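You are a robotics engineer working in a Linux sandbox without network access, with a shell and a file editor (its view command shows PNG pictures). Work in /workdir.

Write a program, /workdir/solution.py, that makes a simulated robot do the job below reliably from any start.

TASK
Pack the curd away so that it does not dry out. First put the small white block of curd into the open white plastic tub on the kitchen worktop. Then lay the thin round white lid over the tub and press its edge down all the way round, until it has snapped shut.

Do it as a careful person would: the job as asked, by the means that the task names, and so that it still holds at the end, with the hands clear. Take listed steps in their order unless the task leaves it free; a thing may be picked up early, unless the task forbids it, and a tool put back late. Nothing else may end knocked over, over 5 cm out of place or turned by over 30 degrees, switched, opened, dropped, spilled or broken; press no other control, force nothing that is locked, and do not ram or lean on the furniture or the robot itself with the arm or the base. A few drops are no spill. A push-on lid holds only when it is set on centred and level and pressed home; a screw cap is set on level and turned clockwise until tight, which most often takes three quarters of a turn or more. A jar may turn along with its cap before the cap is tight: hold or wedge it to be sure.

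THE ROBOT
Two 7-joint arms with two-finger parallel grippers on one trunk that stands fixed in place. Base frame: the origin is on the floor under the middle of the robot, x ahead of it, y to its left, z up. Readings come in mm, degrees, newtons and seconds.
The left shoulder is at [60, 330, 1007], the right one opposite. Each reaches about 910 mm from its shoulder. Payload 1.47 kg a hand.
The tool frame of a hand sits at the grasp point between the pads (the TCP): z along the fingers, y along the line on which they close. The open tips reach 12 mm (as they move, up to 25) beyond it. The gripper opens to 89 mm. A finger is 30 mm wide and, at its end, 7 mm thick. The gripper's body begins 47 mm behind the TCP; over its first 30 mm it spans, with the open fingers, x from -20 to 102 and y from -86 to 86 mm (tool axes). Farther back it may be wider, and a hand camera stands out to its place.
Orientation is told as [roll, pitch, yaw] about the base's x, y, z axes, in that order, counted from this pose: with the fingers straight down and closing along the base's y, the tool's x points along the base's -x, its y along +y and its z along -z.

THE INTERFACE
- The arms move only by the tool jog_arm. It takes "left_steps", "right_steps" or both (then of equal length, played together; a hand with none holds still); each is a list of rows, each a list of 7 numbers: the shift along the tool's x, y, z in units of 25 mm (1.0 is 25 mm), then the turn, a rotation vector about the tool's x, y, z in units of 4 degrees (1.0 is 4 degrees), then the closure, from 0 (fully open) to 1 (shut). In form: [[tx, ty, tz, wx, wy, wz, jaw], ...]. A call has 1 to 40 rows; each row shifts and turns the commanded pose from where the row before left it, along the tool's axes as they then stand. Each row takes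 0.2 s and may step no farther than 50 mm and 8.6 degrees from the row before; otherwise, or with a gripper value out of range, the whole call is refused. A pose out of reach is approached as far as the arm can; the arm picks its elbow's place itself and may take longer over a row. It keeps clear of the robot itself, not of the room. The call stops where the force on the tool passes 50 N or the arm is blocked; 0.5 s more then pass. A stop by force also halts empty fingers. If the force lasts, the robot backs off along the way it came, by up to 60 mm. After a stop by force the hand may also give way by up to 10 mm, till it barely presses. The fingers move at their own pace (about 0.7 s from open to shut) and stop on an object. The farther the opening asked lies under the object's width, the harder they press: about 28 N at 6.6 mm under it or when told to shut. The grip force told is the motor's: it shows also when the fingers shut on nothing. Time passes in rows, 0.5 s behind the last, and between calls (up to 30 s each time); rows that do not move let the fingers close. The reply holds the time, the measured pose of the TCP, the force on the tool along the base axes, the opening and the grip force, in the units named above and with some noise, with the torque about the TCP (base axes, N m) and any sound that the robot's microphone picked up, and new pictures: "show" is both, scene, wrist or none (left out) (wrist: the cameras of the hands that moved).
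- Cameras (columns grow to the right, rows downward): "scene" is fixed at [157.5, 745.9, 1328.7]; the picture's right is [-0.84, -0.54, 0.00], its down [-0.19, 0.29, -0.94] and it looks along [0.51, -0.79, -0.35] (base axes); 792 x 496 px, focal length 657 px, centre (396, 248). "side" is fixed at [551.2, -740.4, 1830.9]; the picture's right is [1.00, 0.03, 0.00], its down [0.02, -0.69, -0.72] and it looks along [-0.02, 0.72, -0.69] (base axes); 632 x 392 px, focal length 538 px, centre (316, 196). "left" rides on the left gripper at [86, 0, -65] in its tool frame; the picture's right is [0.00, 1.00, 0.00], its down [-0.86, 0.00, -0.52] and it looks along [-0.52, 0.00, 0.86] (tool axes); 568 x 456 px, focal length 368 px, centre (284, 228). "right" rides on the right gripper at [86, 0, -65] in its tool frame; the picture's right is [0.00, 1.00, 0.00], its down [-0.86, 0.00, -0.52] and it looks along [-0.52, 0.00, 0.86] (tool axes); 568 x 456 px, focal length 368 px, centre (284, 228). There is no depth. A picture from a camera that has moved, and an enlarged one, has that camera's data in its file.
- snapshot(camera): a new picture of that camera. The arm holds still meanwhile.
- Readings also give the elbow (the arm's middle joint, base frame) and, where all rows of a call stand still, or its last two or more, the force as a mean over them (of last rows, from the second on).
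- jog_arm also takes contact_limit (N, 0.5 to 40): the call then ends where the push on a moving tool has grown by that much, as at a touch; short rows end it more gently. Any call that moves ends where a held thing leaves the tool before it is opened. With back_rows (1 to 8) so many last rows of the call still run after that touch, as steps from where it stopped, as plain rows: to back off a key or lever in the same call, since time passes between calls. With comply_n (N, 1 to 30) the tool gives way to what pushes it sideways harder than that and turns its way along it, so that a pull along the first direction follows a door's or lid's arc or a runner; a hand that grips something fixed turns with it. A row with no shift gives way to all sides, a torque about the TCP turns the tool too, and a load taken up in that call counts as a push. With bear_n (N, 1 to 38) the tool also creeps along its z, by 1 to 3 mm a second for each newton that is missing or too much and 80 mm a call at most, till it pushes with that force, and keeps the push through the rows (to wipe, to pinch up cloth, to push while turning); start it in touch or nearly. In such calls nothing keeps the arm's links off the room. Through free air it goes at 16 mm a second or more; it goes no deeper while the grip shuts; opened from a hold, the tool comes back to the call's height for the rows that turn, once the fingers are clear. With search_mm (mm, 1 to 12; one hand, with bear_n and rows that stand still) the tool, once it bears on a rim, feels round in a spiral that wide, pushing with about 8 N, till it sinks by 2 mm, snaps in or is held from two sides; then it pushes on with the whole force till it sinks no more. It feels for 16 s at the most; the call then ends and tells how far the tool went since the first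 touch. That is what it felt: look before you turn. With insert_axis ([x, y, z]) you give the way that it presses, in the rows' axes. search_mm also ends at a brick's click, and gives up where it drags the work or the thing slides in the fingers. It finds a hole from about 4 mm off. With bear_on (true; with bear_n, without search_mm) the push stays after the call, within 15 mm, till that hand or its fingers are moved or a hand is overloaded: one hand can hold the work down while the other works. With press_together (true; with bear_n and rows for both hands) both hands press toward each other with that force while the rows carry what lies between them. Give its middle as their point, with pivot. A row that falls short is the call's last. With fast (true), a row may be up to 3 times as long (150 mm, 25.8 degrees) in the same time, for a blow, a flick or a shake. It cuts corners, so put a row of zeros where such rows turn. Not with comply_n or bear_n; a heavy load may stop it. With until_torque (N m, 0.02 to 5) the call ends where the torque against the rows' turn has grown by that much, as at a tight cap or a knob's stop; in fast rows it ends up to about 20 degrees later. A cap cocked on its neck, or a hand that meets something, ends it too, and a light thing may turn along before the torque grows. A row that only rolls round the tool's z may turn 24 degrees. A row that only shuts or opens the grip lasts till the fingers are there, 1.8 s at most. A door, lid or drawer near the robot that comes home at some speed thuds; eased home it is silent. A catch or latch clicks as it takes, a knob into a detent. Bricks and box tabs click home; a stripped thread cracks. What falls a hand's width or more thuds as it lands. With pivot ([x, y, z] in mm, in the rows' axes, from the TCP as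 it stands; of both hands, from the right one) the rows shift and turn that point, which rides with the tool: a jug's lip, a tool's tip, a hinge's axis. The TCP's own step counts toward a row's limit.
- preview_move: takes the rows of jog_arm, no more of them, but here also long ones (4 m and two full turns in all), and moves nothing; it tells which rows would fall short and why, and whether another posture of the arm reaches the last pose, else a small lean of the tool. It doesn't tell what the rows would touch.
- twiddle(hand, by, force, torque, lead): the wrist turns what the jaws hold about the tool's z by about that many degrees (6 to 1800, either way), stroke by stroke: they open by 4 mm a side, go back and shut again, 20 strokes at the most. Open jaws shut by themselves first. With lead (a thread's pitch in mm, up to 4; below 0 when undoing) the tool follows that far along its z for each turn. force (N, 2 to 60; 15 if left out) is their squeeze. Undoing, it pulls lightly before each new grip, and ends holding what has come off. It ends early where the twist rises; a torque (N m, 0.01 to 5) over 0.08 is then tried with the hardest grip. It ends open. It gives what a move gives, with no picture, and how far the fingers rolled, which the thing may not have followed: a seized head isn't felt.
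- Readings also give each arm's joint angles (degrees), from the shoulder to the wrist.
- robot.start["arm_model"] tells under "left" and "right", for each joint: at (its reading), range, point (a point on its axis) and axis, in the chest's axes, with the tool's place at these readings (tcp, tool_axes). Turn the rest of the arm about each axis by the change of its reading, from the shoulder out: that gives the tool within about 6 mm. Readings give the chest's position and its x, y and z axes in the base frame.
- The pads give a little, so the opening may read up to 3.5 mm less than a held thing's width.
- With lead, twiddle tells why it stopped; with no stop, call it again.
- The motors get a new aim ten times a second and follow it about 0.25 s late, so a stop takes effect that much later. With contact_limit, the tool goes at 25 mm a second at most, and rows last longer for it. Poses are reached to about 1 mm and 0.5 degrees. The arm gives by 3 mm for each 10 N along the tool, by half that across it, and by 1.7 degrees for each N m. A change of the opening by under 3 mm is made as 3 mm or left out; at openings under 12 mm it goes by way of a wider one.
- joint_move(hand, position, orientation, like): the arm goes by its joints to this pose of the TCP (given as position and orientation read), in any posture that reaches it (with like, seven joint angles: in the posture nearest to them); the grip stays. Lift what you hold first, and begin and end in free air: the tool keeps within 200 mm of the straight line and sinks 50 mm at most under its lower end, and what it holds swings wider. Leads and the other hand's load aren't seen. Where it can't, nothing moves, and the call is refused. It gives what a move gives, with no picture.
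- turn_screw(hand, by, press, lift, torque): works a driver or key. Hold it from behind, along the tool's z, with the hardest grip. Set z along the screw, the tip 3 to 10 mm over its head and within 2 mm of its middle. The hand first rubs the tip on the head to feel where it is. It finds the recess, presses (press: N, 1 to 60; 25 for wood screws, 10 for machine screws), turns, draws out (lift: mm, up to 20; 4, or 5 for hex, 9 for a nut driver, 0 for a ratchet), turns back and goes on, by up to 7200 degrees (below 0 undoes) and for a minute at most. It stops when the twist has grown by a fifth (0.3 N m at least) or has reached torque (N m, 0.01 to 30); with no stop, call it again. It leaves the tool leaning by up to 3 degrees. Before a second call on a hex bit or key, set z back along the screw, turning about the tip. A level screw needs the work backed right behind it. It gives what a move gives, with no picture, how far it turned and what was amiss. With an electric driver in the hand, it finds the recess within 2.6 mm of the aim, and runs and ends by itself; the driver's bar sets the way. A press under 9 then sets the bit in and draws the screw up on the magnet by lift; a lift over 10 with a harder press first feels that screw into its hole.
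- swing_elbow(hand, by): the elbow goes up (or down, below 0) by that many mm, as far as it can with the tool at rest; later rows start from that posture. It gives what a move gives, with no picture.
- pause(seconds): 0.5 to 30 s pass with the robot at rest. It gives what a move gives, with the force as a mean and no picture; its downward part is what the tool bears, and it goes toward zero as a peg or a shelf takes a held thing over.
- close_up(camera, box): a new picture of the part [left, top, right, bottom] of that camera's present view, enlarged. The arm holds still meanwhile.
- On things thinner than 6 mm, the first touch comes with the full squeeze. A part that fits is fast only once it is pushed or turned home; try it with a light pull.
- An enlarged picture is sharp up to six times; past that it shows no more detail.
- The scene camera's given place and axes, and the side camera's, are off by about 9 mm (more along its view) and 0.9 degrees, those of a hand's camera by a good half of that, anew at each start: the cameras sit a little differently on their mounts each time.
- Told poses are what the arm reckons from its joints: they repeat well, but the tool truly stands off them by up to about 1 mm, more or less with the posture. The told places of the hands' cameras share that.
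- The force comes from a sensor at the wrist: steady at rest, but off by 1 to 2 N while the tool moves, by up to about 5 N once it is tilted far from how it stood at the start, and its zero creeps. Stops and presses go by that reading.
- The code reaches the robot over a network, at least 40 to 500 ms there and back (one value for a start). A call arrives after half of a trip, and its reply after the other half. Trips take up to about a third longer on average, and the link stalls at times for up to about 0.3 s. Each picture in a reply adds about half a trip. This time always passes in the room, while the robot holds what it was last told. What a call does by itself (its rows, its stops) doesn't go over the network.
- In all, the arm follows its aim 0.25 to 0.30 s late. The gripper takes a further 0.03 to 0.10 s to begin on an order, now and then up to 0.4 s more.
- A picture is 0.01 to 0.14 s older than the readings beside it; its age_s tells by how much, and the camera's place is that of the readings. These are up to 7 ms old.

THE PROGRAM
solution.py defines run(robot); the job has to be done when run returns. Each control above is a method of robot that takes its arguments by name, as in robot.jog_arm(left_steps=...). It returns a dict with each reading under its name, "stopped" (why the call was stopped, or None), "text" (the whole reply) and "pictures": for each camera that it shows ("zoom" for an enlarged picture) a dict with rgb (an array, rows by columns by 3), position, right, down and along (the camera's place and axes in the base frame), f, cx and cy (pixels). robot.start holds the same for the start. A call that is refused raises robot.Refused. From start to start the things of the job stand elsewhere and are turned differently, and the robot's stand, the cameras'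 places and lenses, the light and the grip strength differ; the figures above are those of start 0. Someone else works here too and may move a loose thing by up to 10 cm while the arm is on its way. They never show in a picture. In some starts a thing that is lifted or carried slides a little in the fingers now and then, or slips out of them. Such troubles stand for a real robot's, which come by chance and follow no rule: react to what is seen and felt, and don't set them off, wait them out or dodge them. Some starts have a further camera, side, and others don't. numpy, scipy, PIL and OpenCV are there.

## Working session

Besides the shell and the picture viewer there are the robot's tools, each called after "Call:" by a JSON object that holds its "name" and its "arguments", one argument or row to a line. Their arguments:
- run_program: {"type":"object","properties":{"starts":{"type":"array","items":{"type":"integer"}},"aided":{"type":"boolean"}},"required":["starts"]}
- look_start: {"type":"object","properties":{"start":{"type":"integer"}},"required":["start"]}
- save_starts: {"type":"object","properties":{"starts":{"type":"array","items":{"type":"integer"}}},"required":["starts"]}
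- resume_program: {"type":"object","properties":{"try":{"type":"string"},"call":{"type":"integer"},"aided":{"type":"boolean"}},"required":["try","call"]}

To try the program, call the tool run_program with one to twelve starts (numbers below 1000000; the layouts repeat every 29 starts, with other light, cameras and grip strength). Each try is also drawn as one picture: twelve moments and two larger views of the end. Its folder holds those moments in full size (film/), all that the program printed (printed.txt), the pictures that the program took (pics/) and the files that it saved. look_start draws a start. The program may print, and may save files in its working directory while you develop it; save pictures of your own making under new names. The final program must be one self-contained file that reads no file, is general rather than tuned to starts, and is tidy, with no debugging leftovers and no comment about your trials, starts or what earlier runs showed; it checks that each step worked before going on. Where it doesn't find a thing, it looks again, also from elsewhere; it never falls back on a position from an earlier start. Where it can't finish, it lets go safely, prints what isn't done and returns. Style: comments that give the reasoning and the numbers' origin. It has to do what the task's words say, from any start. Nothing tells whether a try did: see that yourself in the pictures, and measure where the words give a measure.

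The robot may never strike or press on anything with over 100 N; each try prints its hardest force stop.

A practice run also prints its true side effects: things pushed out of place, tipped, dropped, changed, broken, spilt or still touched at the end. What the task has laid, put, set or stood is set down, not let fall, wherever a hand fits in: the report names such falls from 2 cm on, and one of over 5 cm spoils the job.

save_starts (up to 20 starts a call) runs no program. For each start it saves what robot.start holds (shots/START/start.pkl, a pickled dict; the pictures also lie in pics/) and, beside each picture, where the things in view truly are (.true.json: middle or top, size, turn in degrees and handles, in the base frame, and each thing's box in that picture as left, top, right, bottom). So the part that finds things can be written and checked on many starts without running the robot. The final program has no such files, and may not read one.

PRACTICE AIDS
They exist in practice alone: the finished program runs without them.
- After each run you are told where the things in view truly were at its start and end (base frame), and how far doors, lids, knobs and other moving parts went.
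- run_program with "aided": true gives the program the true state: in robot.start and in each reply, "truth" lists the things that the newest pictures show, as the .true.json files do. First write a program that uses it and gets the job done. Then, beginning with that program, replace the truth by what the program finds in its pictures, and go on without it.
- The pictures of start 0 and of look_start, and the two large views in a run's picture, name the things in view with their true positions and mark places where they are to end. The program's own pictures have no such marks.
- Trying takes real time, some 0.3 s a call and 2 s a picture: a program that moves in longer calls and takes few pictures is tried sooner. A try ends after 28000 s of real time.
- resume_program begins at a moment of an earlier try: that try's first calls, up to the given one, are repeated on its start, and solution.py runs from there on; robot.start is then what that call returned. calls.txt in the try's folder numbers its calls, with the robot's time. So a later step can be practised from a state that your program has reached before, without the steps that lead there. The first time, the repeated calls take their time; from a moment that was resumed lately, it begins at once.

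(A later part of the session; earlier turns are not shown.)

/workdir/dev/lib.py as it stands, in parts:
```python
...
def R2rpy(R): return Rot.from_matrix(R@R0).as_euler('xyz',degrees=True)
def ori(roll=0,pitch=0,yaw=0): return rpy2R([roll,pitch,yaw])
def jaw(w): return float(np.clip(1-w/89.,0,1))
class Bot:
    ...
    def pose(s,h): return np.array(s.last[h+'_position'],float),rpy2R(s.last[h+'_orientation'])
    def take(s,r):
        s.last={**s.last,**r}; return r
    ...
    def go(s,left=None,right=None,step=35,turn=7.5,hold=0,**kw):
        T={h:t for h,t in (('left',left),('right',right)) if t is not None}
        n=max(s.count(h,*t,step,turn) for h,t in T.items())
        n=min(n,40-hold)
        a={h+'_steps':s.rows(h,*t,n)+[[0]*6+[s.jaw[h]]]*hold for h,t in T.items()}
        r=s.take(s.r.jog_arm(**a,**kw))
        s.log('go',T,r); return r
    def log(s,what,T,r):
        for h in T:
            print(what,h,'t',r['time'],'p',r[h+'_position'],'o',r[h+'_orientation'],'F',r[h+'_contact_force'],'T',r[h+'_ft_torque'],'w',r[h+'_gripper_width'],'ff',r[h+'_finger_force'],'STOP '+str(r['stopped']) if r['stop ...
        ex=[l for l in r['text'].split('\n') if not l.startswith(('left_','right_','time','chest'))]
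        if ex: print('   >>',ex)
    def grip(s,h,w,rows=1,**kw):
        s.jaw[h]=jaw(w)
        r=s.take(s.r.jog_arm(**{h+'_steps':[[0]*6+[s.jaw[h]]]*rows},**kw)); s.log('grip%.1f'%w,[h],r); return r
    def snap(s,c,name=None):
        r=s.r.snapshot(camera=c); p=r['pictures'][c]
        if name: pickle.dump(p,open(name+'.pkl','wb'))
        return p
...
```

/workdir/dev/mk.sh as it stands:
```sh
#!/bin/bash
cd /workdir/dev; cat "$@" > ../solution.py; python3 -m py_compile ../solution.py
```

Call:
{"name": "run_program", "arguments": {
  "starts": [6],
  "aided": true
}}

```text
start 6: the program ran to its end; ended at 23 s after 20 calls; force stops 0; side effects: none; picture: runs/003_start6/film.png
truly, at the start (base frame, mm): curd block middle [701.0, 295.0, 850.0], turned 91.0 degrees; cream tub middle [686.0, 129.0, 891.0], turned 82.0 degrees; stereo tuning knob middle [777.0, 278.0, 1020.0], turned to 0.0 degrees (shut 0.0, open 270.0); cream tub cap middle [630.0, -100.0, 835.0], turned 180.0 degrees; stereo volume knob middle [778.0, 373.0, 1020.0], turned to 0.0 degrees (shut 0.0, open 240.0)
truly, at the end (base frame, mm): curd block middle [701.0, 295.0, 850.0], turned 91.0 degrees; cream tub middle [686.0, 129.0, 891.0], turned 82.0 degrees; stereo tuning knob middle [777.0, 278.0, 1020.0], turned to 0.0 degrees (shut 0.0, open 270.0); cream tub cap middle [630.0, -100.0, 835.0], turned 180.0 degrees; stereo volume knob middle [778.0, 373.0, 1020.0], turned to 0.0 degrees (shut 0.0, open 240.0); far cassette flap middle [781.0, 308.0, 911.0], turned to -0.0 degrees (shut 0.0, open 38.0); stereo power knob middle [777.0, 468.0, 1020.0], turned to 0.0 degrees (shut 0.0, open 70.0); near cassette flap middle [781.0, 438.0, 911.0],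 turned to -0.0 degrees (shut 0.0, open 38.0)
truly, parts that move: stereo tuning knob turns from 0 (shut) to 270 (open) degrees: 0 at the start, 0 to 0 on the way, 0 at the end; stereo volume knob turns from 0 (shut) to 240 (open) degrees: 0 at the start, 0 to 0 on the way, 0 at the end; far kitchen drawer slides from 0 (shut) to 343 (open) mm: 0 at the start, 0 to 0 on the way, 0 at the end; middle kitchen drawer slides from 0 (shut) to 343 (open) mm: 0 at the start, 0 to 0 on the way, 0 at the end; far cassette flap turns from 0 (shut) to 38 (open) degrees: -0 at the start, -0 to -0 on the way, -0 at the end; stereo power knob turns from 0 (shut) to 70 (open) degrees: 0 at the start, 0 to 0 on the way, 0 at the end; near cassette flap turns from 0 (shut) to 38 (open) degrees: -0 at the start, -0 to -0 on the way, -0 at the end
go right t 2.5 p [599.6, -99.6, 999.3] o [0.0, 0.1, -0.1] F [0.0, -0.2, -0.3] T [0.03, 0.0, 0.0] w 88.8 ff 0.1 
   >> ["right joints allow a turn about the tool's z of: [360.0, -10.0]"]
go right t 4.6 p [520.1, -101.5, 881.2] o [0.4, -50.2, -0.4] F [-0.2, 0.0, 0.1] T [0.0, -0.01, -0.02] w 88.8 ff 0.0 
   >> ["right joints allow a turn about the tool's z of: [220.0, -120.0]"]
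go right t 6.1 p [450.4, -99.6, 834.7] o [-0.4, -55.1, 0.4] F [0.0, 0.2, 0.0] T [-0.03, 0.0, -0.03] w 88.8 ff 0.0 
   >> ["right joints allow a turn about the tool's z of: [200.0, -140.0]"]
go right t 8.0 p [419.8, -99.7, 1000.2] o [0.0, -54.8, 0.2] F [-0.4, 0.5, -0.3] T [-0.01, -0.06, -0.03] w 88.8 ff 0.1 
   >> ["right joints allow a turn about the tool's z of: [250.0, -100.0]"]
go right t 10.3 p [400.0, -151.0, 1150.1] o [0.0, -0.2, 0.1] F [0.0, 0.0, -0.1] T [-0.02, 0.0, 0.0] w 88.8 ff 0.0 
   >> ["right joints allow a turn about the tool's z of: [330.0, -90.0]"]
go left t 11.7 p [449.7, 201.4, 1100.2] o [0.2, 0.3, 0.0] F [0.2, 0.2, 0.2] T [-0.01, 0.01, 0.01] w 88.8 ff 0.0 
   >> ["left joints allow a turn about the tool's z of: [70.0, -330.0]"]
go right t 15.7 p [444.6, -69.7, 1151.2] o [8.5, -54.2, 73.6] F [0.0, 0.0, 0.2] T [-0.03, 0.0, -0.01] w 88.8 ff 0.0 
   >> ['right hand out of reach, approached as far as the arm can: row 13 (row 13: joint 2, 7 at its end (1 is at the shoulder); short by 4.0 mm and 4.0 degrees)', "right joints allow a turn about the tool's z of: [360.0, 0.0]"]
go left t 19.3 p [449.2, 200.8, 1100.7] o [0.2, 0.0, -77.8] F [-0.3, 0.1, 0.5] T [-0.02, -0.04, 0.01] w 88.8 ff 0.0 
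   >> ["left hand out of reach, approached as far as the arm can: row 11 (row 11: the arm would meet the robot's body; short by 0.0 mm and 4.0 degrees)", "left joints allow a turn about the tool's z of: [0.0, -360.0]"]
grip50.0 left t 21.4 p [449.6, 200.0, 1100.1] o [0.1, 0.1, -78.3] F [-0.2, -0.1, 0.4] T [0.02, -0.03, 0.01] w 50.0 ff 0.1 
   >> ["left joints allow a turn about the tool's z of: [0.0, -360.0]"]
grip0.0 left t 22.6 p [449.6, 200.0, 1100.2] o [0.2, 0.1, -78.3] F [-0.1, -0.4, 0.0] T [0.05, -0.02, 0.01] w 0.0 ff 17.6 
   >> ["left joints allow a turn about the tool's z of: [0.0, -360.0]"]
```

```bash
cd /workdir/runs/003_start6; ls . pics; cat calls.txt | cut -c1-200 | head -8; cat > /workdir/dev/mont.py <<'E'
import sys
from PIL import Image
# usage: mont.py out cols cellwidth files...
out,cols,w=sys.argv[1],int(sys.argv[2]),int(sys.argv[3]); fs=sys.argv[4:]
ims=[Image.open(f).convert('RGB') for f in fs]
ims=[i.resize((w,int(i.height*w/i.width)),Image.LANCZOS) for i in ims]
h=max(i.height for i in ims); rows=(len(ims)+cols-1)//cols
M=Image.new('RGB',(w*cols,h*rows))
for k,i in enumerate(ims): M.paste(i,((k%cols)*w,(k//cols)*h))
M.save(out)
E
python3 /workdir/dev/mont.py /workdir/z.png 3 568 $(ls pics/*.png | grep -v 000_)
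```

```text
.:
a.pkl
b.pkl
back_of_left.pkl
back_of_left0.pkl
back_of_left50.pkl
calls.txt
film
film.png
pics
printed.txt
side_of_left.pkl
solution.py

pics:
000_left.json
000_left.png
000_right.json
000_right.png
000_scene.json
000_scene.png
000_side.json
000_side.png
002_right.json
002_right.png
004_right.json
004_right.png
005_zoom.json
005_zoom.png
006_zoom.json
006_zoom.png
009_right.json
009_right.png
010_zoom.json
010_zoom.png
016_right.json
016_right.png
019_right.json
019_right.png
021_right.json
021_right.png
023_right.json
023_right.png
1 2.5 s jog_arm
2 2.6 s snapshot
3 4.6 s jog_arm
4 4.7 s snapshot
5 4.7 s close_up
6 4.8 s close_up
7 6.1 s jog_arm
8 6.2 s snapshot
```

View /workdir/z.png

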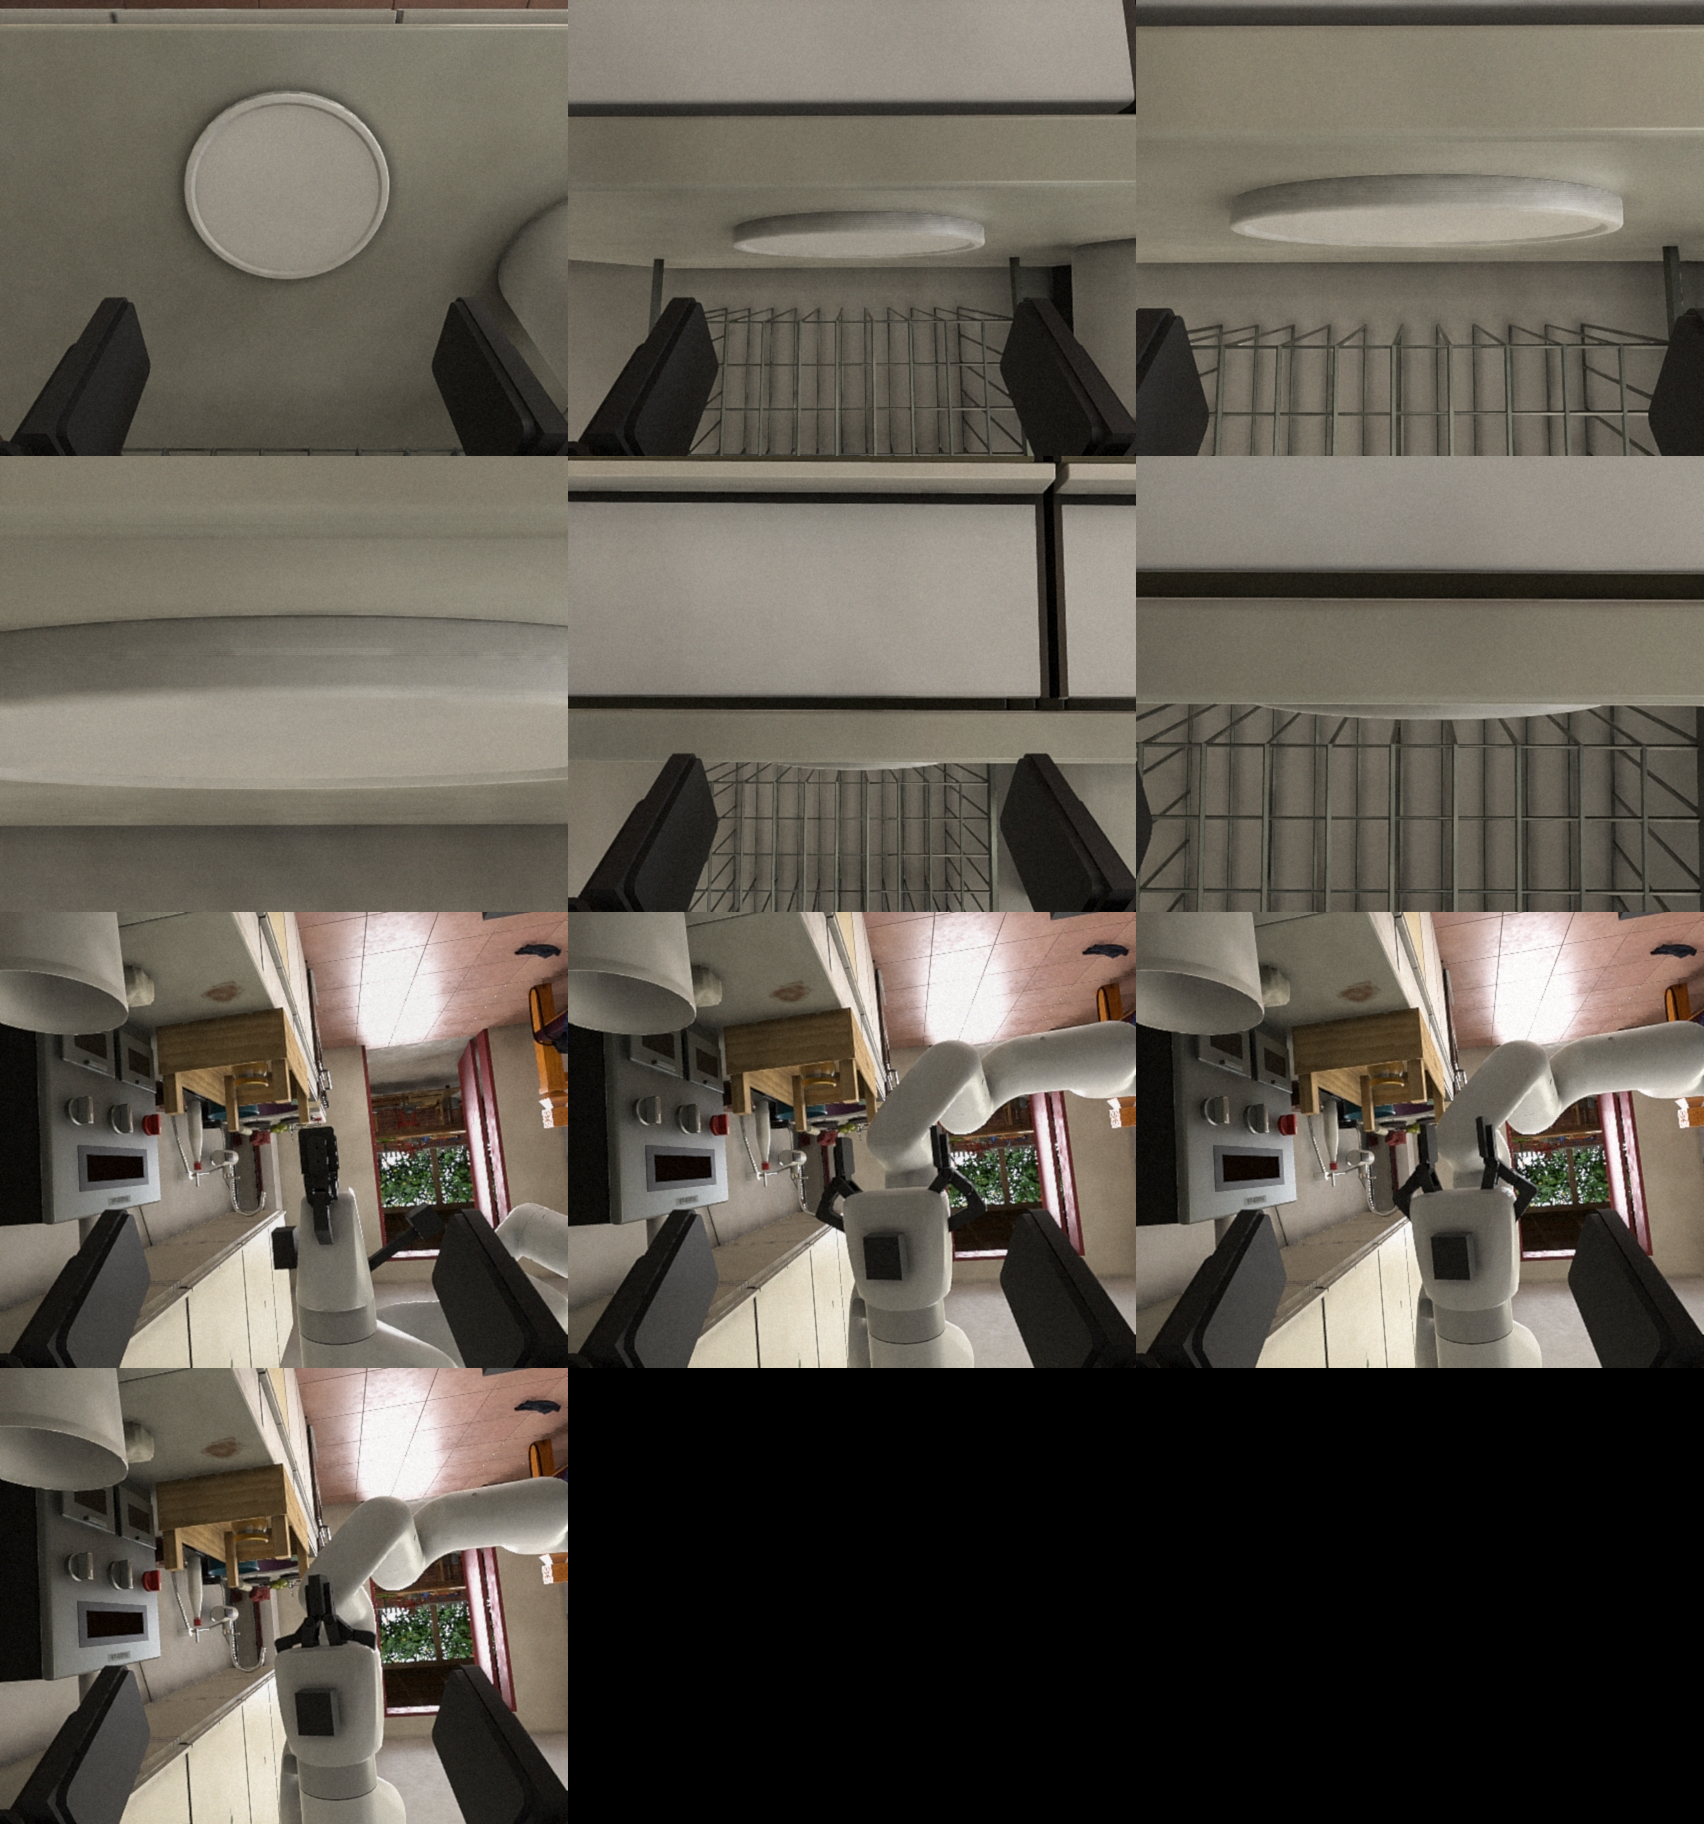

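```bash
cd /workdir/dev; cat >> lib.py <<'E'
def onplane(c,uv,z):
    uv=np.asarray(uv,float)
    d=c['along']+((uv[...,0:1]-c['cx'])*c['right']+(uv[...,1:2]-c['cy'])*c['down'])/c['f']
    return c['position']+d*((z-c['position'][2])/d[...,2:3])
def level(heading,cam_left=True,dip=0):
    a=np.radians(heading); d=np.radians(dip)
    z=np.array([np.cos(a)*np.cos(d),np.sin(a)*np.cos(d),-np.sin(d)]); x=np.array([-np.sin(a),np.cos(a),0])*(1 if cam_left else -1)
    return np.column_stack([x,np.cross(z,x),z])
class Arm:
    def __init__(s,start,h):
        m=start['arm_model'][h]; C=np.array(start['chest axes']).T; c=np.array(start['chest position'])
        s.at=np.array(m['at']); s.rng=np.array(m['range']); s.pt=np.array(m['point'])@C.T+c; s.ax=np.array(m['axis'])@C.T
        s.ax/=np.linalg.norm(s.ax,axis=1)[:,None]
        s.tcp=C@np.array(m['tcp'])+c; s.R=C@np.array(m['tool_axes']).T
    def fk(s,q):
        R=np.eye(3);t=np.zeros(3);P=[];A=[]
        Rs=Rot.from_rotvec(s.ax*np.radians(q-s.at)[:,None]).as_matrix()
        for i in range(7):
            P.append(R@s.pt[i]+t);A.append(R@s.ax[i])
            t=t+R@(s.pt[i]-Rs[i]@s.pt[i]);R=R@Rs[i]
        return R@s.tcp+t,R@s.R,np.array(P),np.array(A)
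    def ik(s,p,R,q0,it=60,up=0.3):
        q=np.array(q0,float)
        for k in range(it):
            p1,R1,P,A=s.fk(q)
            e=np.r_[(p-p1)/300,Rot.from_matrix(R@R1.T).as_rotvec()]
            J=np.vstack([np.cross(A,p1-P).T/300,A.T])
            Ji=J.T@np.linalg.inv(J@J.T+1e-3*np.eye(6))
            g=np.zeros(7); g[:3]=np.cross(A[:3],P[3]-P[:3])[:,2]/300
            dq=Ji@e+(np.eye(7)-Ji@J)@g*(up if k<it-12 else 0)
            dq*=min(1,0.3/np.abs(dq).max())
            q=np.clip(q+np.degrees(dq),s.rng[:,0]+4,s.rng[:,1]-4)
        p1,R1,P,A=s.fk(q)
        return q,np.linalg.norm(p-p1),np.degrees(np.linalg.norm(Rot.from_matrix(R@R1.T).as_rotvec())),P
E
cat > t1.py <<'E'
from lib import *
np.set_printoptions(precision=0,suppress=True,linewidth=150)
c=pickle.load(open('../runs/003_start6/a.pkl','rb'))
g=c['rgb'].mean(2)
print(g[5:40,280:290].mean(1)); print(onplane(c,[[284,r] for r in (10,24,25,28,31)],830))
st=pickle.load(open('../shots/6/start.pkl','rb'))
A=Arm(st,'right')
rs=np.random.RandomState(0)
for p,hd in (([500,-100,835],0),([500,-100,835],25),([500,-300,835],0),([550,-300,835],0),([630,100,965],30),([770,115,965],30),([520,0,965],30),([600,180,965],35)):
  for cl in (True,False):
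    sols=[]
    for k in range(25):
        q0=rs.uniform(A.rng[:,0],A.rng[:,1])*0.7; q0[0]=20;q0[2]=0
        q,e,a,P=A.ik(np.array(p,float),level(hd,cl),q0)
        if e<1 and a<1 and not any(np.abs(q-x[0]).max()<25 for x in sols): sols.append((q,P))
    print(p,hd,cl)
    for q,P in sorted(sols,key=lambda x:-x[1][3][2])[:4]: print('    ',q,'elbow',P[3],'wrist',P[4])
E
python3 t1.py
```

```text
[ 70.  68.  65.  81. 126. 134. 134. 123. 121. 120. 121. 116. 113. 113. 113. 108. 104. 102. 103. 130. 131. 128. 125. 127. 128. 121. 115. 115. 113.
 113. 114. 111. 110. 111. 112.]
[[ 516. -100.  830.]
 [ 523. -100.  830.]
 [ 523. -100.  830.]
 [ 525. -100.  830.]
 [ 526. -100.  830.]]
[500, -100, 835] 0 True
     [  52.   28.   -2.  146. -130.   85.   86.] elbow [ 174. -188. 1243.] wrist [ 253. -105.  911.]
     [ 58.  60.  -8. 132.  53. -91. -76.] elbow [ 214.  -97. 1110.] wrist [ 253. -118.  761.]
     [-121.  -60.  171.  132.   54.  -91.  -76.] elbow [ 212.  -95. 1109.] wrist [ 253. -119.  761.]
     [-35.  77.  59. 151. 171. 114.  29.] elbow [ 323. -463. 1047.] wrist [ 253. -167.  871.]
[500, -100, 835] 0 False
     [  58.   28.   -8.  146. -129.   83.  -93.] elbow [ 164. -179. 1242.] wrist [ 253. -103.  911.]
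     [-116.  -28.  167.  146. -128.   81.  -91.] elbow [ 153. -170. 1241.] wrist [ 253. -102.  911.]
     [ 58.  60.  -8. 132.  53. -91. 104.] elbow [ 214.  -97. 1110.] wrist [ 253. -118.  761.]
     [-121.  -60.  171.  132.   54.  -91.  104.] elbow [ 212.  -95. 1109.] wrist [ 253. -119.  761.]
[500, -100, 835] 25 True
[500, -100, 835] 25 False
     [  51.   26.  -17.  155. -170.   88.  -83.] elbow [ 181. -207. 1249.] wrist [ 272. -196.  910.]
[500, -300, 835] 0 True
     [  14.   22.   -4.  165. -170.   96.   92.] elbow [ 214. -296. 1260.] wrist [ 253. -297.  911.]
     [ 132.  114.  -49.  151. -141.   27. -171.] elbow [ -79. -114.  857.] wrist [ 253. -225.  823.]
[500, -300, 835] 0 False
     [  20.   22.   -8.  165. -168.   96.  -86.] elbow [ 211. -284. 1259.] wrist [ 253. -294.  911.]
[550, -300, 835] 0 True
     [  26.   25.  -16.  156. -168.   89.   97.] elbow [ 220. -268. 1251.] wrist [ 303. -291.  910.]
[550, -300, 835] 0 False
     [  21.   25.  -12.  156. -170.   89.  -85.] elbow [ 222. -279. 1252.] wrist [ 303. -294.  911.]
[630, 100, 965] 30 True
     [  42.   27.   -2.  111. -167.   49.   83.] elbow [ 197. -211. 1243.] wrist [ 421.  -32. 1040.]
     [ 47.  48.  -8. 107.  13. -64. -90.] elbow [ 237. -149. 1164.] wrist [416. -23. 889.]
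     [-127.  -49.  164.  107.   14.  -63.  -84.] elbow [ 223. -134. 1161.] wrist [420. -30. 889.]
     [ -6. 104.  95. 105.  -9. -68. 171.] elbow [ 350. -307.  943.] wrist [379.  42. 977.]
[630, 100, 965] 30 False
     [  34.   28.    6.  111. -168.   49. -101.] elbow [ 208. -224. 1243.] wrist [ 423.  -36. 1040.]
     [ 43.  48.  -2. 106.  13. -65.  86.] elbow [ 246. -159. 1164.] wrist [413. -19. 889.]
     [-127.  -49.  164.  107.   14.  -63.   96.] elbow [ 223. -134. 1161.] wrist [420. -30. 889.]
     [  91.  102.  -93.  112.    4.  -51. -171.] elbow [107. -42. 949.] wrist [454. -88. 977.]
[770, 115, 965] 30 True
     [ 34.  68.  -2.  66.   5. -44. -92.] elbow [ 301. -168. 1071.] wrist [555.  -6. 889.]
     [-136.  -69.  157.   67.    7.  -43.  -74.] elbow [ 285. -143. 1065.] wrist [567. -27. 892.]
     [ 52.  74. -44.  68.   9. -42. -54.] elbow [ 268. -121. 1050.] wrist [578. -47. 903.]
     [  6. 101. 101.  67.  -8. -42. 171.] elbow [ 342. -246.  960.] wrist [519.  57. 977.]
[770, 115, 965] 30 False
     [ 34.  68.  -2.  66.   5. -44.  88.] elbow [ 302. -168. 1071.] wrist [555.  -6. 889.]
     [-142.  -68.  171.   66.    6.  -44.   94.] elbow [ 296. -159. 1070.] wrist [559. -13. 889.]
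     [  61.  101. -100.   71.    6.  -38. -171.] elbow [ 244. -101.  962.] wrist [594. -73. 977.]
[520, 0, 965] 30 True
     [  27.    5.   11.  144. -170.   60.   84.] elbow [ 124. -285. 1295.] wrist [ 310. -130. 1041.]
     [  56.    5.  -18.  144. -170.   59.   86.] elbow [ 116. -275. 1294.] wrist [ 309. -128. 1041.]
     [ -14.    8.   52.  144. -171.   60.   79.] elbow [ 141. -307. 1293.] wrist [ 313. -136. 1040.]
     [ 49.  34.  -9. 140.  11. -83. -86.] elbow [ 203. -179. 1220.] wrist [ 309. -128.  889.]
[520, 0, 965] 30 False
     [  36.    5.    3.  144. -170.   60.  -95.] elbow [ 121. -282. 1295.] wrist [ 310. -130. 1041.]
     [  67.    6.  -28.  144. -169.   59.  -93.] elbow [ 112. -271. 1294.] wrist [ 308. -127. 1041.]
     [ 49.  34.  -9. 140.  11. -83.  94.] elbow [ 204. -180. 1220.] wrist [ 309. -128.  889.]
     [-125.  -35.  164.  140.   12.  -82.   98.] elbow [ 193. -167. 1218.] wrist [ 311. -132.  890.]
[600, 180, 965] 35 True
     [  42.   32.    5.  103. -165.   47.   77.] elbow [ 206. -193. 1227.] wrist [ 407.   25. 1039.]
     [  45.   52.    5.   98.   15.  -61. -101.] elbow [ 242. -140. 1146.] wrist [389.  50. 890.]
     [-116.  -54.  157.   99.   18.  -57.  -81.] elbow [ 193.  -99. 1140.] wrist [405.  28. 890.]
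     [  6. 103.  97.  96.  -9. -65. 171.] elbow [ 340. -250.  945.] wrist [355. 100. 977.]
[600, 180, 965] 35 False
     [ 48.  52.   2.  98.  15. -61.  81.] elbow [ 236. -135. 1147.] wrist [391.  48. 890.]
     [-125.  -52.  171.   98.   17.  -60.   89.] elbow [ 218. -119. 1146.] wrist [397.  40. 889.]
     [ -86. -101.   86.  105.    4.  -45. -171.] elbow [ 91. -39. 952.] wrist [441. -23. 977.]
     [  94.  101.  -94.  105.    4.  -45. -171.] elbow [ 91. -39. 952.] wrist [441. -23. 977.]
```

```bash
cd /workdir/dev; cat >> lib.py <<'E'
def tip(w): return 12+np.sqrt(55**2-(w/2-9)**2)-42.04
def truth(r,name):
    for t in r.get('truth',[]):
        if t['name']==name: return t
def jm(b,h,p,R,like):
    r=b.take(b.r.joint_move(hand=h,position=[float(x) for x in p],orientation=[float(x) for x in R2rpy(R)],like=[float(x) for x in like])); b.log('jm',[h],r); print('   q',r[h+'_joint angles']); return r
E
cat > e2.py <<'E'
def run(robot):
    b=Bot(robot)
    print(robot.start['truth'])
    b.jaw['right']=jaw(40)
    b.go(right=([640,-100,920],ori()))
    b.go(right=([640,-100,872],ori()))
    b.go(right=([640,-100,852],ori()),step=4,contact_limit=3)
    p,_=b.pose('right')
    b.go(right=(p+[-72,0,0],ori()),step=8,bear_n=5,hold=1)
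    p,_=b.pose('right')
    r=b.go(right=(p+[0,0,120],ori()),show='both')
    print(r['truth'])
    b.go(right=([420,-100,1000],ori()))
    b.jaw['right']=jaw(35)
    jm(b,'right',[420,-100,950],level(0),[52,28,-2,146,-130,85,86])
    b.go(right=([430,-100,835],level(0)),show='both')
    b.go(right=([558-71+10-tip(10),-100,835],level(0)),step=10,hold=1,show='both')
    b.grip('right',0,rows=3,show='both')
    p,_=b.pose('right')
    r=b.go(right=(p+[0,0,150],level(0)),step=15,show='both')
    print(r['truth'])
    b.snap('side')
E
./mk.sh lib.py e2.py
```

```text
(no output)
```

Call:
{"name": "run_program", "arguments": {
  "starts": [6],
  "aided": true
}}

```text
start 6: the program ran to its end; ended at 24 s after 12 calls; force stops 0; side effects: none; picture: runs/004_start6/film.png
truly, at the start (base frame, mm): curd block middle [701.0, 295.0, 850.0], turned 91.0 degrees; cream tub middle [686.0, 129.0, 891.0], turned 82.0 degrees; stereo tuning knob middle [777.0, 278.0, 1020.0], turned to 0.0 degrees (shut 0.0, open 270.0); cream tub cap middle [630.0, -100.0, 835.0], turned 180.0 degrees; stereo volume knob middle [778.0, 373.0, 1020.0], turned to 0.0 degrees (shut 0.0, open 240.0)
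truly, at the end (base frame, mm): curd block middle [701.0, 295.0, 850.0], turned 91.0 degrees; cream tub middle [686.0, 129.0, 891.0], turned 82.0 degrees; cream tub cap middle [570.0, -99.0, 835.0], turned 178.0 degrees; far kitchen drawer middle [707.0, -210.0, 725.0], slid to 0.0 (shut 0.0, open 343.0); stereo tuning knob middle [777.0, 278.0, 1020.0], turned to 0.0 degrees (shut 0.0, open 270.0); stereo volume knob middle [778.0, 373.0, 1020.0], turned to 0.0 degrees (shut 0.0, open 240.0)
truly, parts that move: stereo tuning knob turns from 0 (shut) to 270 (open) degrees: 0 at the start, 0 to 0 on the way, 0 at the end; stereo volume knob turns from 0 (shut) to 240 (open) degrees: 0 at the start, 0 to 0 on the way, 0 at the end; far kitchen drawer slides from 0 (shut) to 343 (open) mm: 0 at the start, 0 to 0 on the way, 0 at the end; middle kitchen drawer slides from 0 (shut) to 343 (open) mm: 0 at the start, 0 to 0 on the way, 0 at the end; far cassette flap turns from 0 (shut) to 38 (open) degrees: -0 at the start, -0 to -0 on the way, -0 at the end
 'axis': [1.0, 0.0, 0.0], 'pivot': [788.0, 278.0, 1020.0], 'now': 0.0, 'shut_open': [0.0, 270.0]}, {'name': 'stereo volume knob', 'centre': [778.0, 373.0, 1020.0], 'handles': [[769.0, 373.0, 1020.0]], 'moves': 'turns', 'axis': [1.0, 0.0, 0.0], 'pivot': [788.0, 373.0, 1020.0], 'now': 0.0, 'shut_open': [0.0, 240.0]}]
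go right t 11.0 p [419.9, -99.6, 1000.8] o [0.0, 0.1, 0.2] F [0.1, 0.1, 0.2] T [-0.01, 0.02, 0.0] w 40.5 ff 0.0 
   >> ["right joints allow a turn about the tool's z of: [320.0, -30.0]"]
jm right t 15.9 p [419.7, -99.6, 950.0] o [90.1, 0.0, -89.8] F [-0.1, -0.3, 0.0] T [0.01, 0.0, 0.03] w 40.5 ff 0.1 
   q [54.4, -5.5, 6.6, 161.9, -117.0, 78.3, 69.4]
go right t 17.3 p [429.8, -99.9, 835.0] o [90.1, 0.0, -90.4] F [-0.1, -0.1, -0.1] T [0.0, -0.02, 0.02] w 35.1 ff 0.0 
   >> ["right joints allow a turn about the tool's z of: [90.0, -270.0]"]
go right t 19.1 p [472.6, -100.7, 834.5] o [90.0, 0.0, -90.0] F [-0.3, -0.1, -0.2] T [-0.01, -0.03, 0.01] w 35.1 ff 0.1 
   >> ["right joints allow a turn about the tool's z of: [90.0, -270.0]"]
grip0.0 right t 20.8 p [472.5, -100.6, 834.5] o [90.0, 0.0, -89.9] F [-0.1, -0.2, -0.2] T [-0.01, -0.03, 0.02] w 0.0 ff 16.5 
   >> ["right joints allow a turn about the tool's z of: [90.0, -270.0]"]
go right t 23.4 p [472.7, -101.0, 984.3] o [89.9, 0.0, -90.0] F [-0.3, -0.4, 0.0] T [0.01, -0.01, 0.05] w 0.0 ff 16.4 
   >> ["right joints allow a turn about the tool's z of: [110.0, -240.0]"]
[{'name': 'curd block', 'centre': [701.0, 295.0, 850.0], 'size': [55.0, 52.0, 40.0], 'yaw': 91.0, 'tilt': 0, 'foot_top_z': [830.0, 870.0]}, {'name': 'cream tub', 'centre': [686.0, 129.0, 891.0], 'size': [134.0, 134.0, 122.0], 'yaw': 82.0, 'tilt': 0, 'foot_top_z': [830.0, 952.0]}, {'name': 'cream tub cap', 'centre': [570.0, -99.0, 835.0], 'size': [142.0, 142.0, 10.0], 'yaw': 178.0, 'tilt': 0, 'foot_top_z': [830.0, 839.0]}, {'name': 'far kitchen drawer', 'centre': [707.0, -210.0, 725.0], 'handles': [[524.0, -210.0, 688.0]], 'moves': 'slides', 'axis': [-1.0, 0.0, 0.0], 'now': 0.0, 'shut_open': [0.0, 343.0]}, {'name': 'stereo tuning knob', 'centre': [777.0, 278.0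, 1020.0], 'handles': [[769.0, 278.0, 1020.0]], 'moves': 'turns', 'axis': [1.0, 0.0, 0.0], 'pivot': [788.0, 278.0, 1020.0], 'now': 0.0, 'shut_open': [0.0, 270.0]}, {'name': 'stereo volume knob', 'centre': [778.0, 373.0, 1020.0], 'handles': [[769.0, 373.0, 1020.0]], 'moves': 'turns', 'axis': [1.0, 0.0, 0.0], 'pivot': [788.0, 373.0, 1020.0], 'now': 0.0, 'shut_open': [0.0, 240.0]}]
```

```bash
cd /workdir/runs/004_start6; grep -v "^\[{" printed.txt | grep -v "joints allow a turn about the tool's z of: \[[-0-9., ]*\]\"\]$" | head -8 | cut -c1-250; head -12 printed.txt | grep ">>" | cut -c1-300; ls pics/*.png; python3 /workdir/dev/mont.py /workdir/z.png 3 500 $(ls pics/*.png | grep -v 000_ | head -6)
```

```text
go right t 2.8 p [641.1, -99.3, 920.3] o [0.0, 0.1, 0.1] F [-0.1, 0.3, 0.4] T [-0.03, -0.03, 0.01] w 40.5 ff 0.1 
go right t 3.8 p [639.5, -99.9, 871.4] o [0.0, 0.1, 0.1] F [0.2, 0.1, 0.2] T [-0.01, 0.02, 0.0] w 40.5 ff 0.1 
go right t 5.2 p [640.3, -99.8, 863.6] o [0.0, 0.1, 0.1] F [0.2, -0.1, 0.8] T [0.01, -0.02, -0.01] w 40.5 ff 0.2 STOP stopped in row 5 (right hand): the force on the tool changed by as much as was asked; the commanded pose now lies on the row's line,
   >> ["right joints allow a turn about the tool's z of: [360.0, -20.0]", "stopped in row 5 (right hand): the force on the tool changed by as much as was asked; the commanded pose now lies on the row's line, as far along as the tool got"]
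go right t 7.8 p [567.6, -99.4, 863.6] o [0.1, -0.2, 0.1] F [1.7, -0.2, 4.6] T [-0.03, 0.01, 0.01] w 40.5 ff 0.5 
go right t 9.2 p [567.7, -99.7, 981.0] o [0.0, -0.2, -0.4] F [0.1, -0.2, -0.6] T [0.01, 0.01, -0.01] w 40.5 ff 0.1 
go right t 11.0 p [419.9, -99.6, 1000.8] o [0.0, 0.1, 0.2] F [0.1, 0.1, 0.2] T [-0.01, 0.02, 0.0] w 40.5 ff 0.0 
jm right t 15.9 p [419.7, -99.6, 950.0] o [90.1, 0.0, -89.8] F [-0.1, -0.3, 0.0] T [0.01, 0.0, 0.03] w 40.5 ff 0.1 
   >> ["right joints allow a turn about the tool's z of: [360.0, -10.0]"]
   >> ["right joints allow a turn about the tool's z of: [360.0, -10.0]"]
   >> ["right joints allow a turn about the tool's z of: [360.0, -20.0]", "stopped in row 5 (right hand): the force on the tool changed by as much as was asked; the commanded pose now lies on the row's line, as far along as the tool got"]
   >> ["right joints allow a turn about the tool's z of: [360.0, -20.0]"]
   >> ["right joints allow a turn about the tool's z of: [360.0, -20.0]"]
pics/000_left.png
pics/000_right.png
pics/000_scene.png
pics/000_side.png
pics/006_right.png
pics/006_scene.png
pics/010_right.png
pics/010_scene.png
pics/011_right.png
pics/011_scene.png
pics/012_right.png
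pics/012_scene.png
pics/013_right.png
pics/013_scene.png
pics/014_side.png
```

View /workdir/z.png

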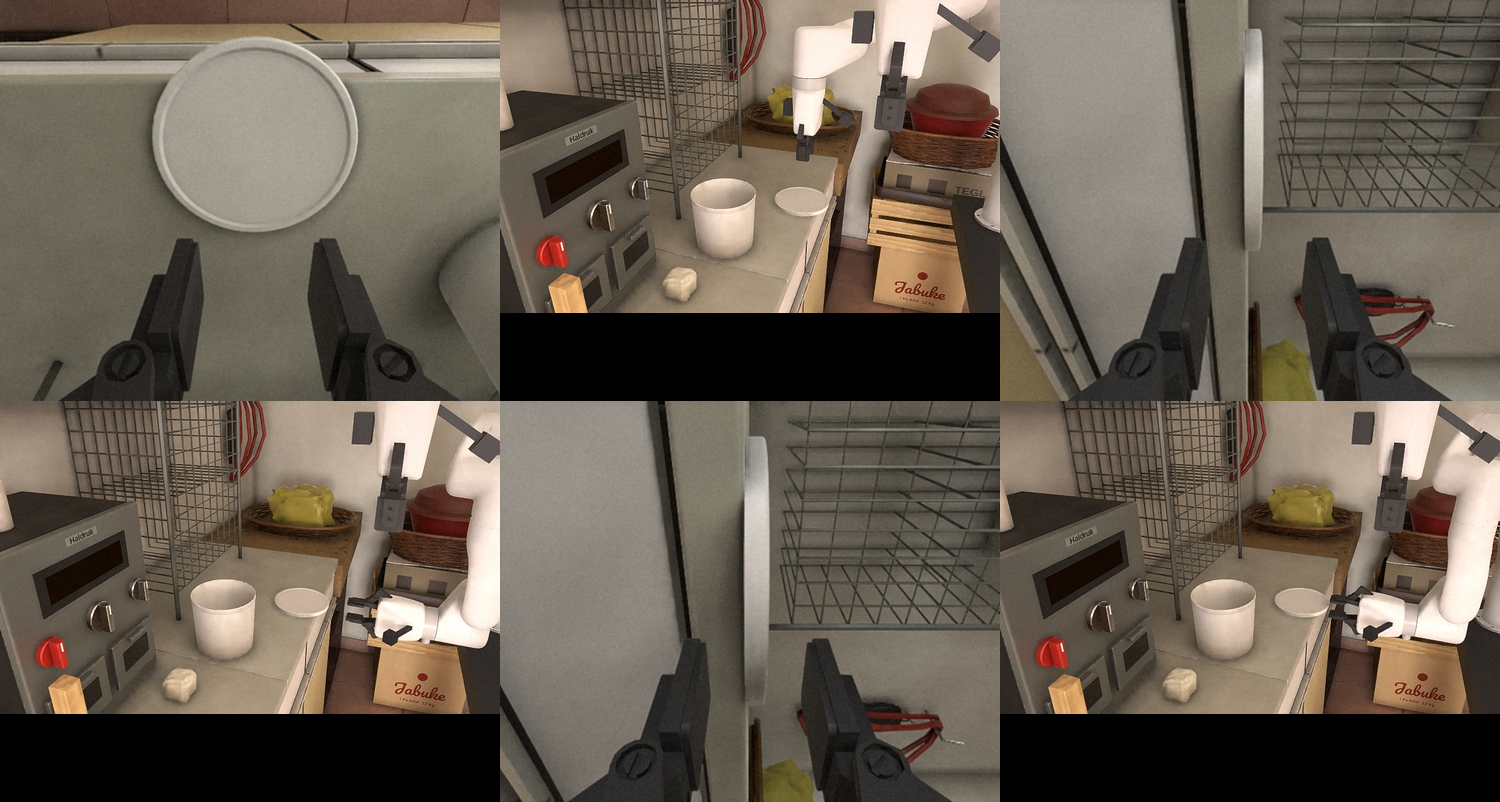

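```bash
cd /workdir/dev; python3 - <<'E'
s=open('lib.py').read()
s=s.replace("""'STOP '+str(r['stopped']) if r['stopped'] else '')""","""'STOP' if r['stopped'] else '')""")
s=s.replace("if not l.startswith(('left_','right_','time','chest'))]","if not l.startswith(('left_','right_','time','chest','truth')) and 'joints allow' not in l]")
s=s.replace("if ex: print('   >>',ex)","if ex: print('   >>',[e[:160] for e in ex])\n        for t in r.get('truth',[]):\n            if t['name'] in ('cream tub cap','cream tub','curd block') and r.get('pictures'): print('      ',t['name'],t['centre'],'tilt',t['tilt'],t['foot_top_z'],'yaw',t['yaw'])")
open('lib.py','w').write(s)
E
cat ../runs/004_start6/calls.txt; cat > e3.py <<'E'
def run(robot):
    b=Bot(robot)
    b.jaw['right']=jaw(35)
    b.go(right=([570-71+10-tip(10),-99,835],level(0)),step=10,hold=1)
    b.grip('right',0,rows=3,show='both')
    p,_=b.pose('right')
    r=b.go(right=(p+[0,0,170],level(0)),step=15,show='both')
    b.go(left=([600,170,1180],ori(0,0,0)))
    hd=10;u=level(hd)[:,2]; L=71-10+tip(10)
    C=np.array([686,129,0.])
    b.go(right=(C-u*L+[0,0,1000],level(hd)),step=20,show='both')
    b.snap('left'); 
    b.go(right=(C-u*L+[0,0,970],level(hd,dip=6)),step=10,show='both')
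    b.go(right=(C-u*L+[0,0,950],level(hd,dip=6)),step=2,contact_limit=1.5,show='both')
    b.snap('left'); 
E
./mk.sh lib.py e3.py
```

```text
1 2.8 s jog_arm
2 3.8 s jog_arm
3 5.2 s jog_arm
4 7.8 s jog_arm
5 9.2 s jog_arm
6 11.0 s jog_arm
7 15.9 s joint_move
8 17.3 s jog_arm
9 19.1 s jog_arm
10 20.8 s jog_arm
11 23.4 s jog_arm
12 23.5 s snapshot
```

Call:
{"name": "resume_program", "arguments": {
  "try": "004_start6",
  "call": 8,
  "aided": true
}}

```text
start 6: the program ran to its end; ended at 33 s after 9 calls; force stops 0; side effects: cheese tub/cap is still touched; picture: runs/005_start6/film.png
truly, at the start (base frame, mm): curd block middle [701.0, 295.0, 850.0], turned 91.0 degrees; cream tub middle [686.0, 129.0, 891.0], turned 82.0 degrees; stereo tuning knob middle [777.0, 278.0, 1020.0], turned to 0.0 degrees (shut 0.0, open 270.0); cream tub cap middle [630.0, -100.0, 835.0], turned 180.0 degrees; stereo volume knob middle [778.0, 373.0, 1020.0], turned to 0.0 degrees (shut 0.0, open 240.0)
truly, at the end (base frame, mm): curd block middle [701.0, 295.0, 850.0], turned 91.0 degrees; cream tub middle [687.0, 129.0, 891.0], turned 82.0 degrees; cream tub cap middle [686.0, 131.0, 960.0], turned -171.0 degrees; stereo tuning knob middle [777.0, 278.0, 1020.0], turned to 0.0 degrees (shut 0.0, open 270.0); far cassette flap middle [781.0, 308.0, 911.0], turned to -0.0 degrees (shut 0.0, open 38.0); middle kitchen drawer middle [708.0, 210.0, 725.0], slid to 0.0 (shut 0.0, open 343.0); stereo volume knob middle [778.0, 373.0, 1020.0], turned to 0.0 degrees (shut 0.0, open 240.0); near cassette flap middle [781.0, 438.0, 911.0], turned to -0.0 degrees (shut 0.0, open 38.0); glue bottle middle [880.0, 423.0, 1215.0], turned 180.0 degrees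; stereo power knob middle [777.0, 468.0, 1020.0], turned to 0.0 degrees (shut 0.0, open 70.0); stereo middle [919.0, 373.0, 998.0], turned -90.0 degrees; far kitchen drawer middle [707.0, -210.0, 725.0], slid to 0.0 (shut 0.0, open 343.0)
truly, parts that move: stereo tuning knob turns from 0 (shut) to 270 (open) degrees: 0 at the start, 0 to 0 on the way, 0 at the end; stereo volume knob turns from 0 (shut) to 240 (open) degrees: 0 at the start, 0 to 0 on the way, 0 at the end; far kitchen drawer slides from 0 (shut) to 343 (open) mm: 0 at the start, 0 to 0 on the way, 0 at the end; middle kitchen drawer slides from 0 (shut) to 343 (open) mm: 0 at the start, 0 to 0 on the way, 0 at the end; far cassette flap turns from 0 (shut) to 38 (open) degrees: -0 at the start, -0 to -0 on the way, -0 at the end; stereo power knob turns from 0 (shut) to 70 (open) degrees: 0 at the start, 0 to 0 on the way, 0 at the end; near cassette flap turns from 0 (shut) to 38 (open) degrees: -0 at the start, -0 to -0 on the way, -0 at the end
go right t 19.3 p [484.5, -100.0, 834.6] o [90.0, 0.0, -90.0] F [-0.1, 0.0, -0.1] T [0.01, -0.03, 0.0] w 35.1 ff 0.0 
grip0.0 right t 20.9 p [484.4, -100.0, 834.6] o [89.9, 0.0, -90.0] F [0.0, 0.0, -0.2] T [0.01, -0.04, 0.01] w 9.7 ff 22.3 
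       curd block [701.0, 295.0, 850.0] tilt 0 [830.0, 870.0] yaw 91.0
       cream tub [686.0, 129.0, 891.0] tilt 0 [830.0, 952.0] yaw 82.0
       cream tub cap [570.0, -99.0, 836.0] tilt 1 [830.0, 842.0] yaw 178.0
go right t 23.9 p [484.3, -100.2, 1005.3] o [89.9, 0.0, -90.0] F [-0.2, 0.1, -0.2] T [0.0, -0.03, -0.02] w 9.7 ff 22.2 
       curd block [701.0, 295.0, 850.0] tilt 0 [830.0, 870.0] yaw 91.0
       cream tub [686.0, 129.0, 891.0] tilt 0 [830.0, 952.0] yaw 82.0
       cream tub cap [570.0, -99.0, 1006.0] tilt 1 [1000.0, 1012.0] yaw 178.0
go left t 26.2 p [599.7, 169.2, 1178.9] o [0.1, 0.1, -0.1] F [-0.2, -0.7, -0.4] T [0.08, -0.05, 0.01] w 88.8 ff 0.0 
go right t 29.6 p [600.7, 114.4, 1000.0] o [90.3, 0.0, -79.8] F [0.2, -0.2, 0.0] T [0.01, 0.0, 0.04] w 9.7 ff 22.1 
       curd block [701.0, 295.0, 850.0] tilt 0 [830.0, 870.0] yaw 91.0
       cream tub [686.0, 129.0, 891.0] tilt 0 [830.0, 952.0] yaw 82.0
       cream tub cap [685.0, 131.0, 1001.0] tilt 1 [995.0, 1008.0] yaw -171.0
go right t 31.9 p [601.5, 114.2, 970.0] o [84.1, -0.1, -79.9] F [-0.2, -0.2, 1.5] T [0.06, -0.26, 0.05] w 9.7 ff 22.0 
       curd block [701.0, 295.0, 850.0] tilt 0 [830.0, 870.0] yaw 91.0
       cream tub [686.0, 129.0, 891.0] tilt 0 [830.0, 953.0] yaw 82.0
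       cream tub cap [686.0, 131.0, 962.0] tilt 5 [951.0, 973.0] yaw -171.0
go right t 33.3 p [601.5, 114.8, 966.3] o [84.2, -0.1, -79.9] F [0.3, -0.2, 1.4] T [0.07, -0.23, 0.06] w 9.7 ff 22.2 STOP
   >> ["stopped in row 4 (right hand): the force on the tool changed by as much as was asked; the commanded pose now lies on the row's line, as far along as the tool go"]
       curd block [701.0, 295.0, 850.0] tilt 0 [830.0, 870.0] yaw 91.0
       cream tub [687.0, 129.0, 891.0] tilt 0 [830.0, 952.0] yaw 82.0
       cream tub cap [686.0, 131.0, 960.0] tilt 3 [951.0, 970.0] yaw -171.0
```

```bash
cd /workdir/runs/005_start6; ls pics/*.png | tr '\n' ' '; cat calls.txt | tail -9; python3 /workdir/dev/mont.py /workdir/z.png 3 560 $(ls pics/*right.png | grep -v 000_ | sed -n '2p;4p;5p') $(ls pics/*left.png | grep -v 000_|tail -2) $(ls pics/*scene.png | tail -1)
```

```text
pics/011_right.png pics/011_scene.png pics/013_right.png pics/013_scene.png pics/014_right.png pics/014_scene.png pics/016_right.png pics/016_scene.png pics/017_left.png pics/018_right.png pics/018_scene.png pics/019_right.png pics/019_scene.png pics/020_left.png 9 19.3 s jog_arm
10 20.9 s jog_arm
11 23.9 s jog_arm
12 26.2 s jog_arm
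13 29.6 s jog_arm
14 29.7 s snapshot
15 31.9 s jog_arm
16 33.3 s jog_arm
17 33.4 s snapshot
```

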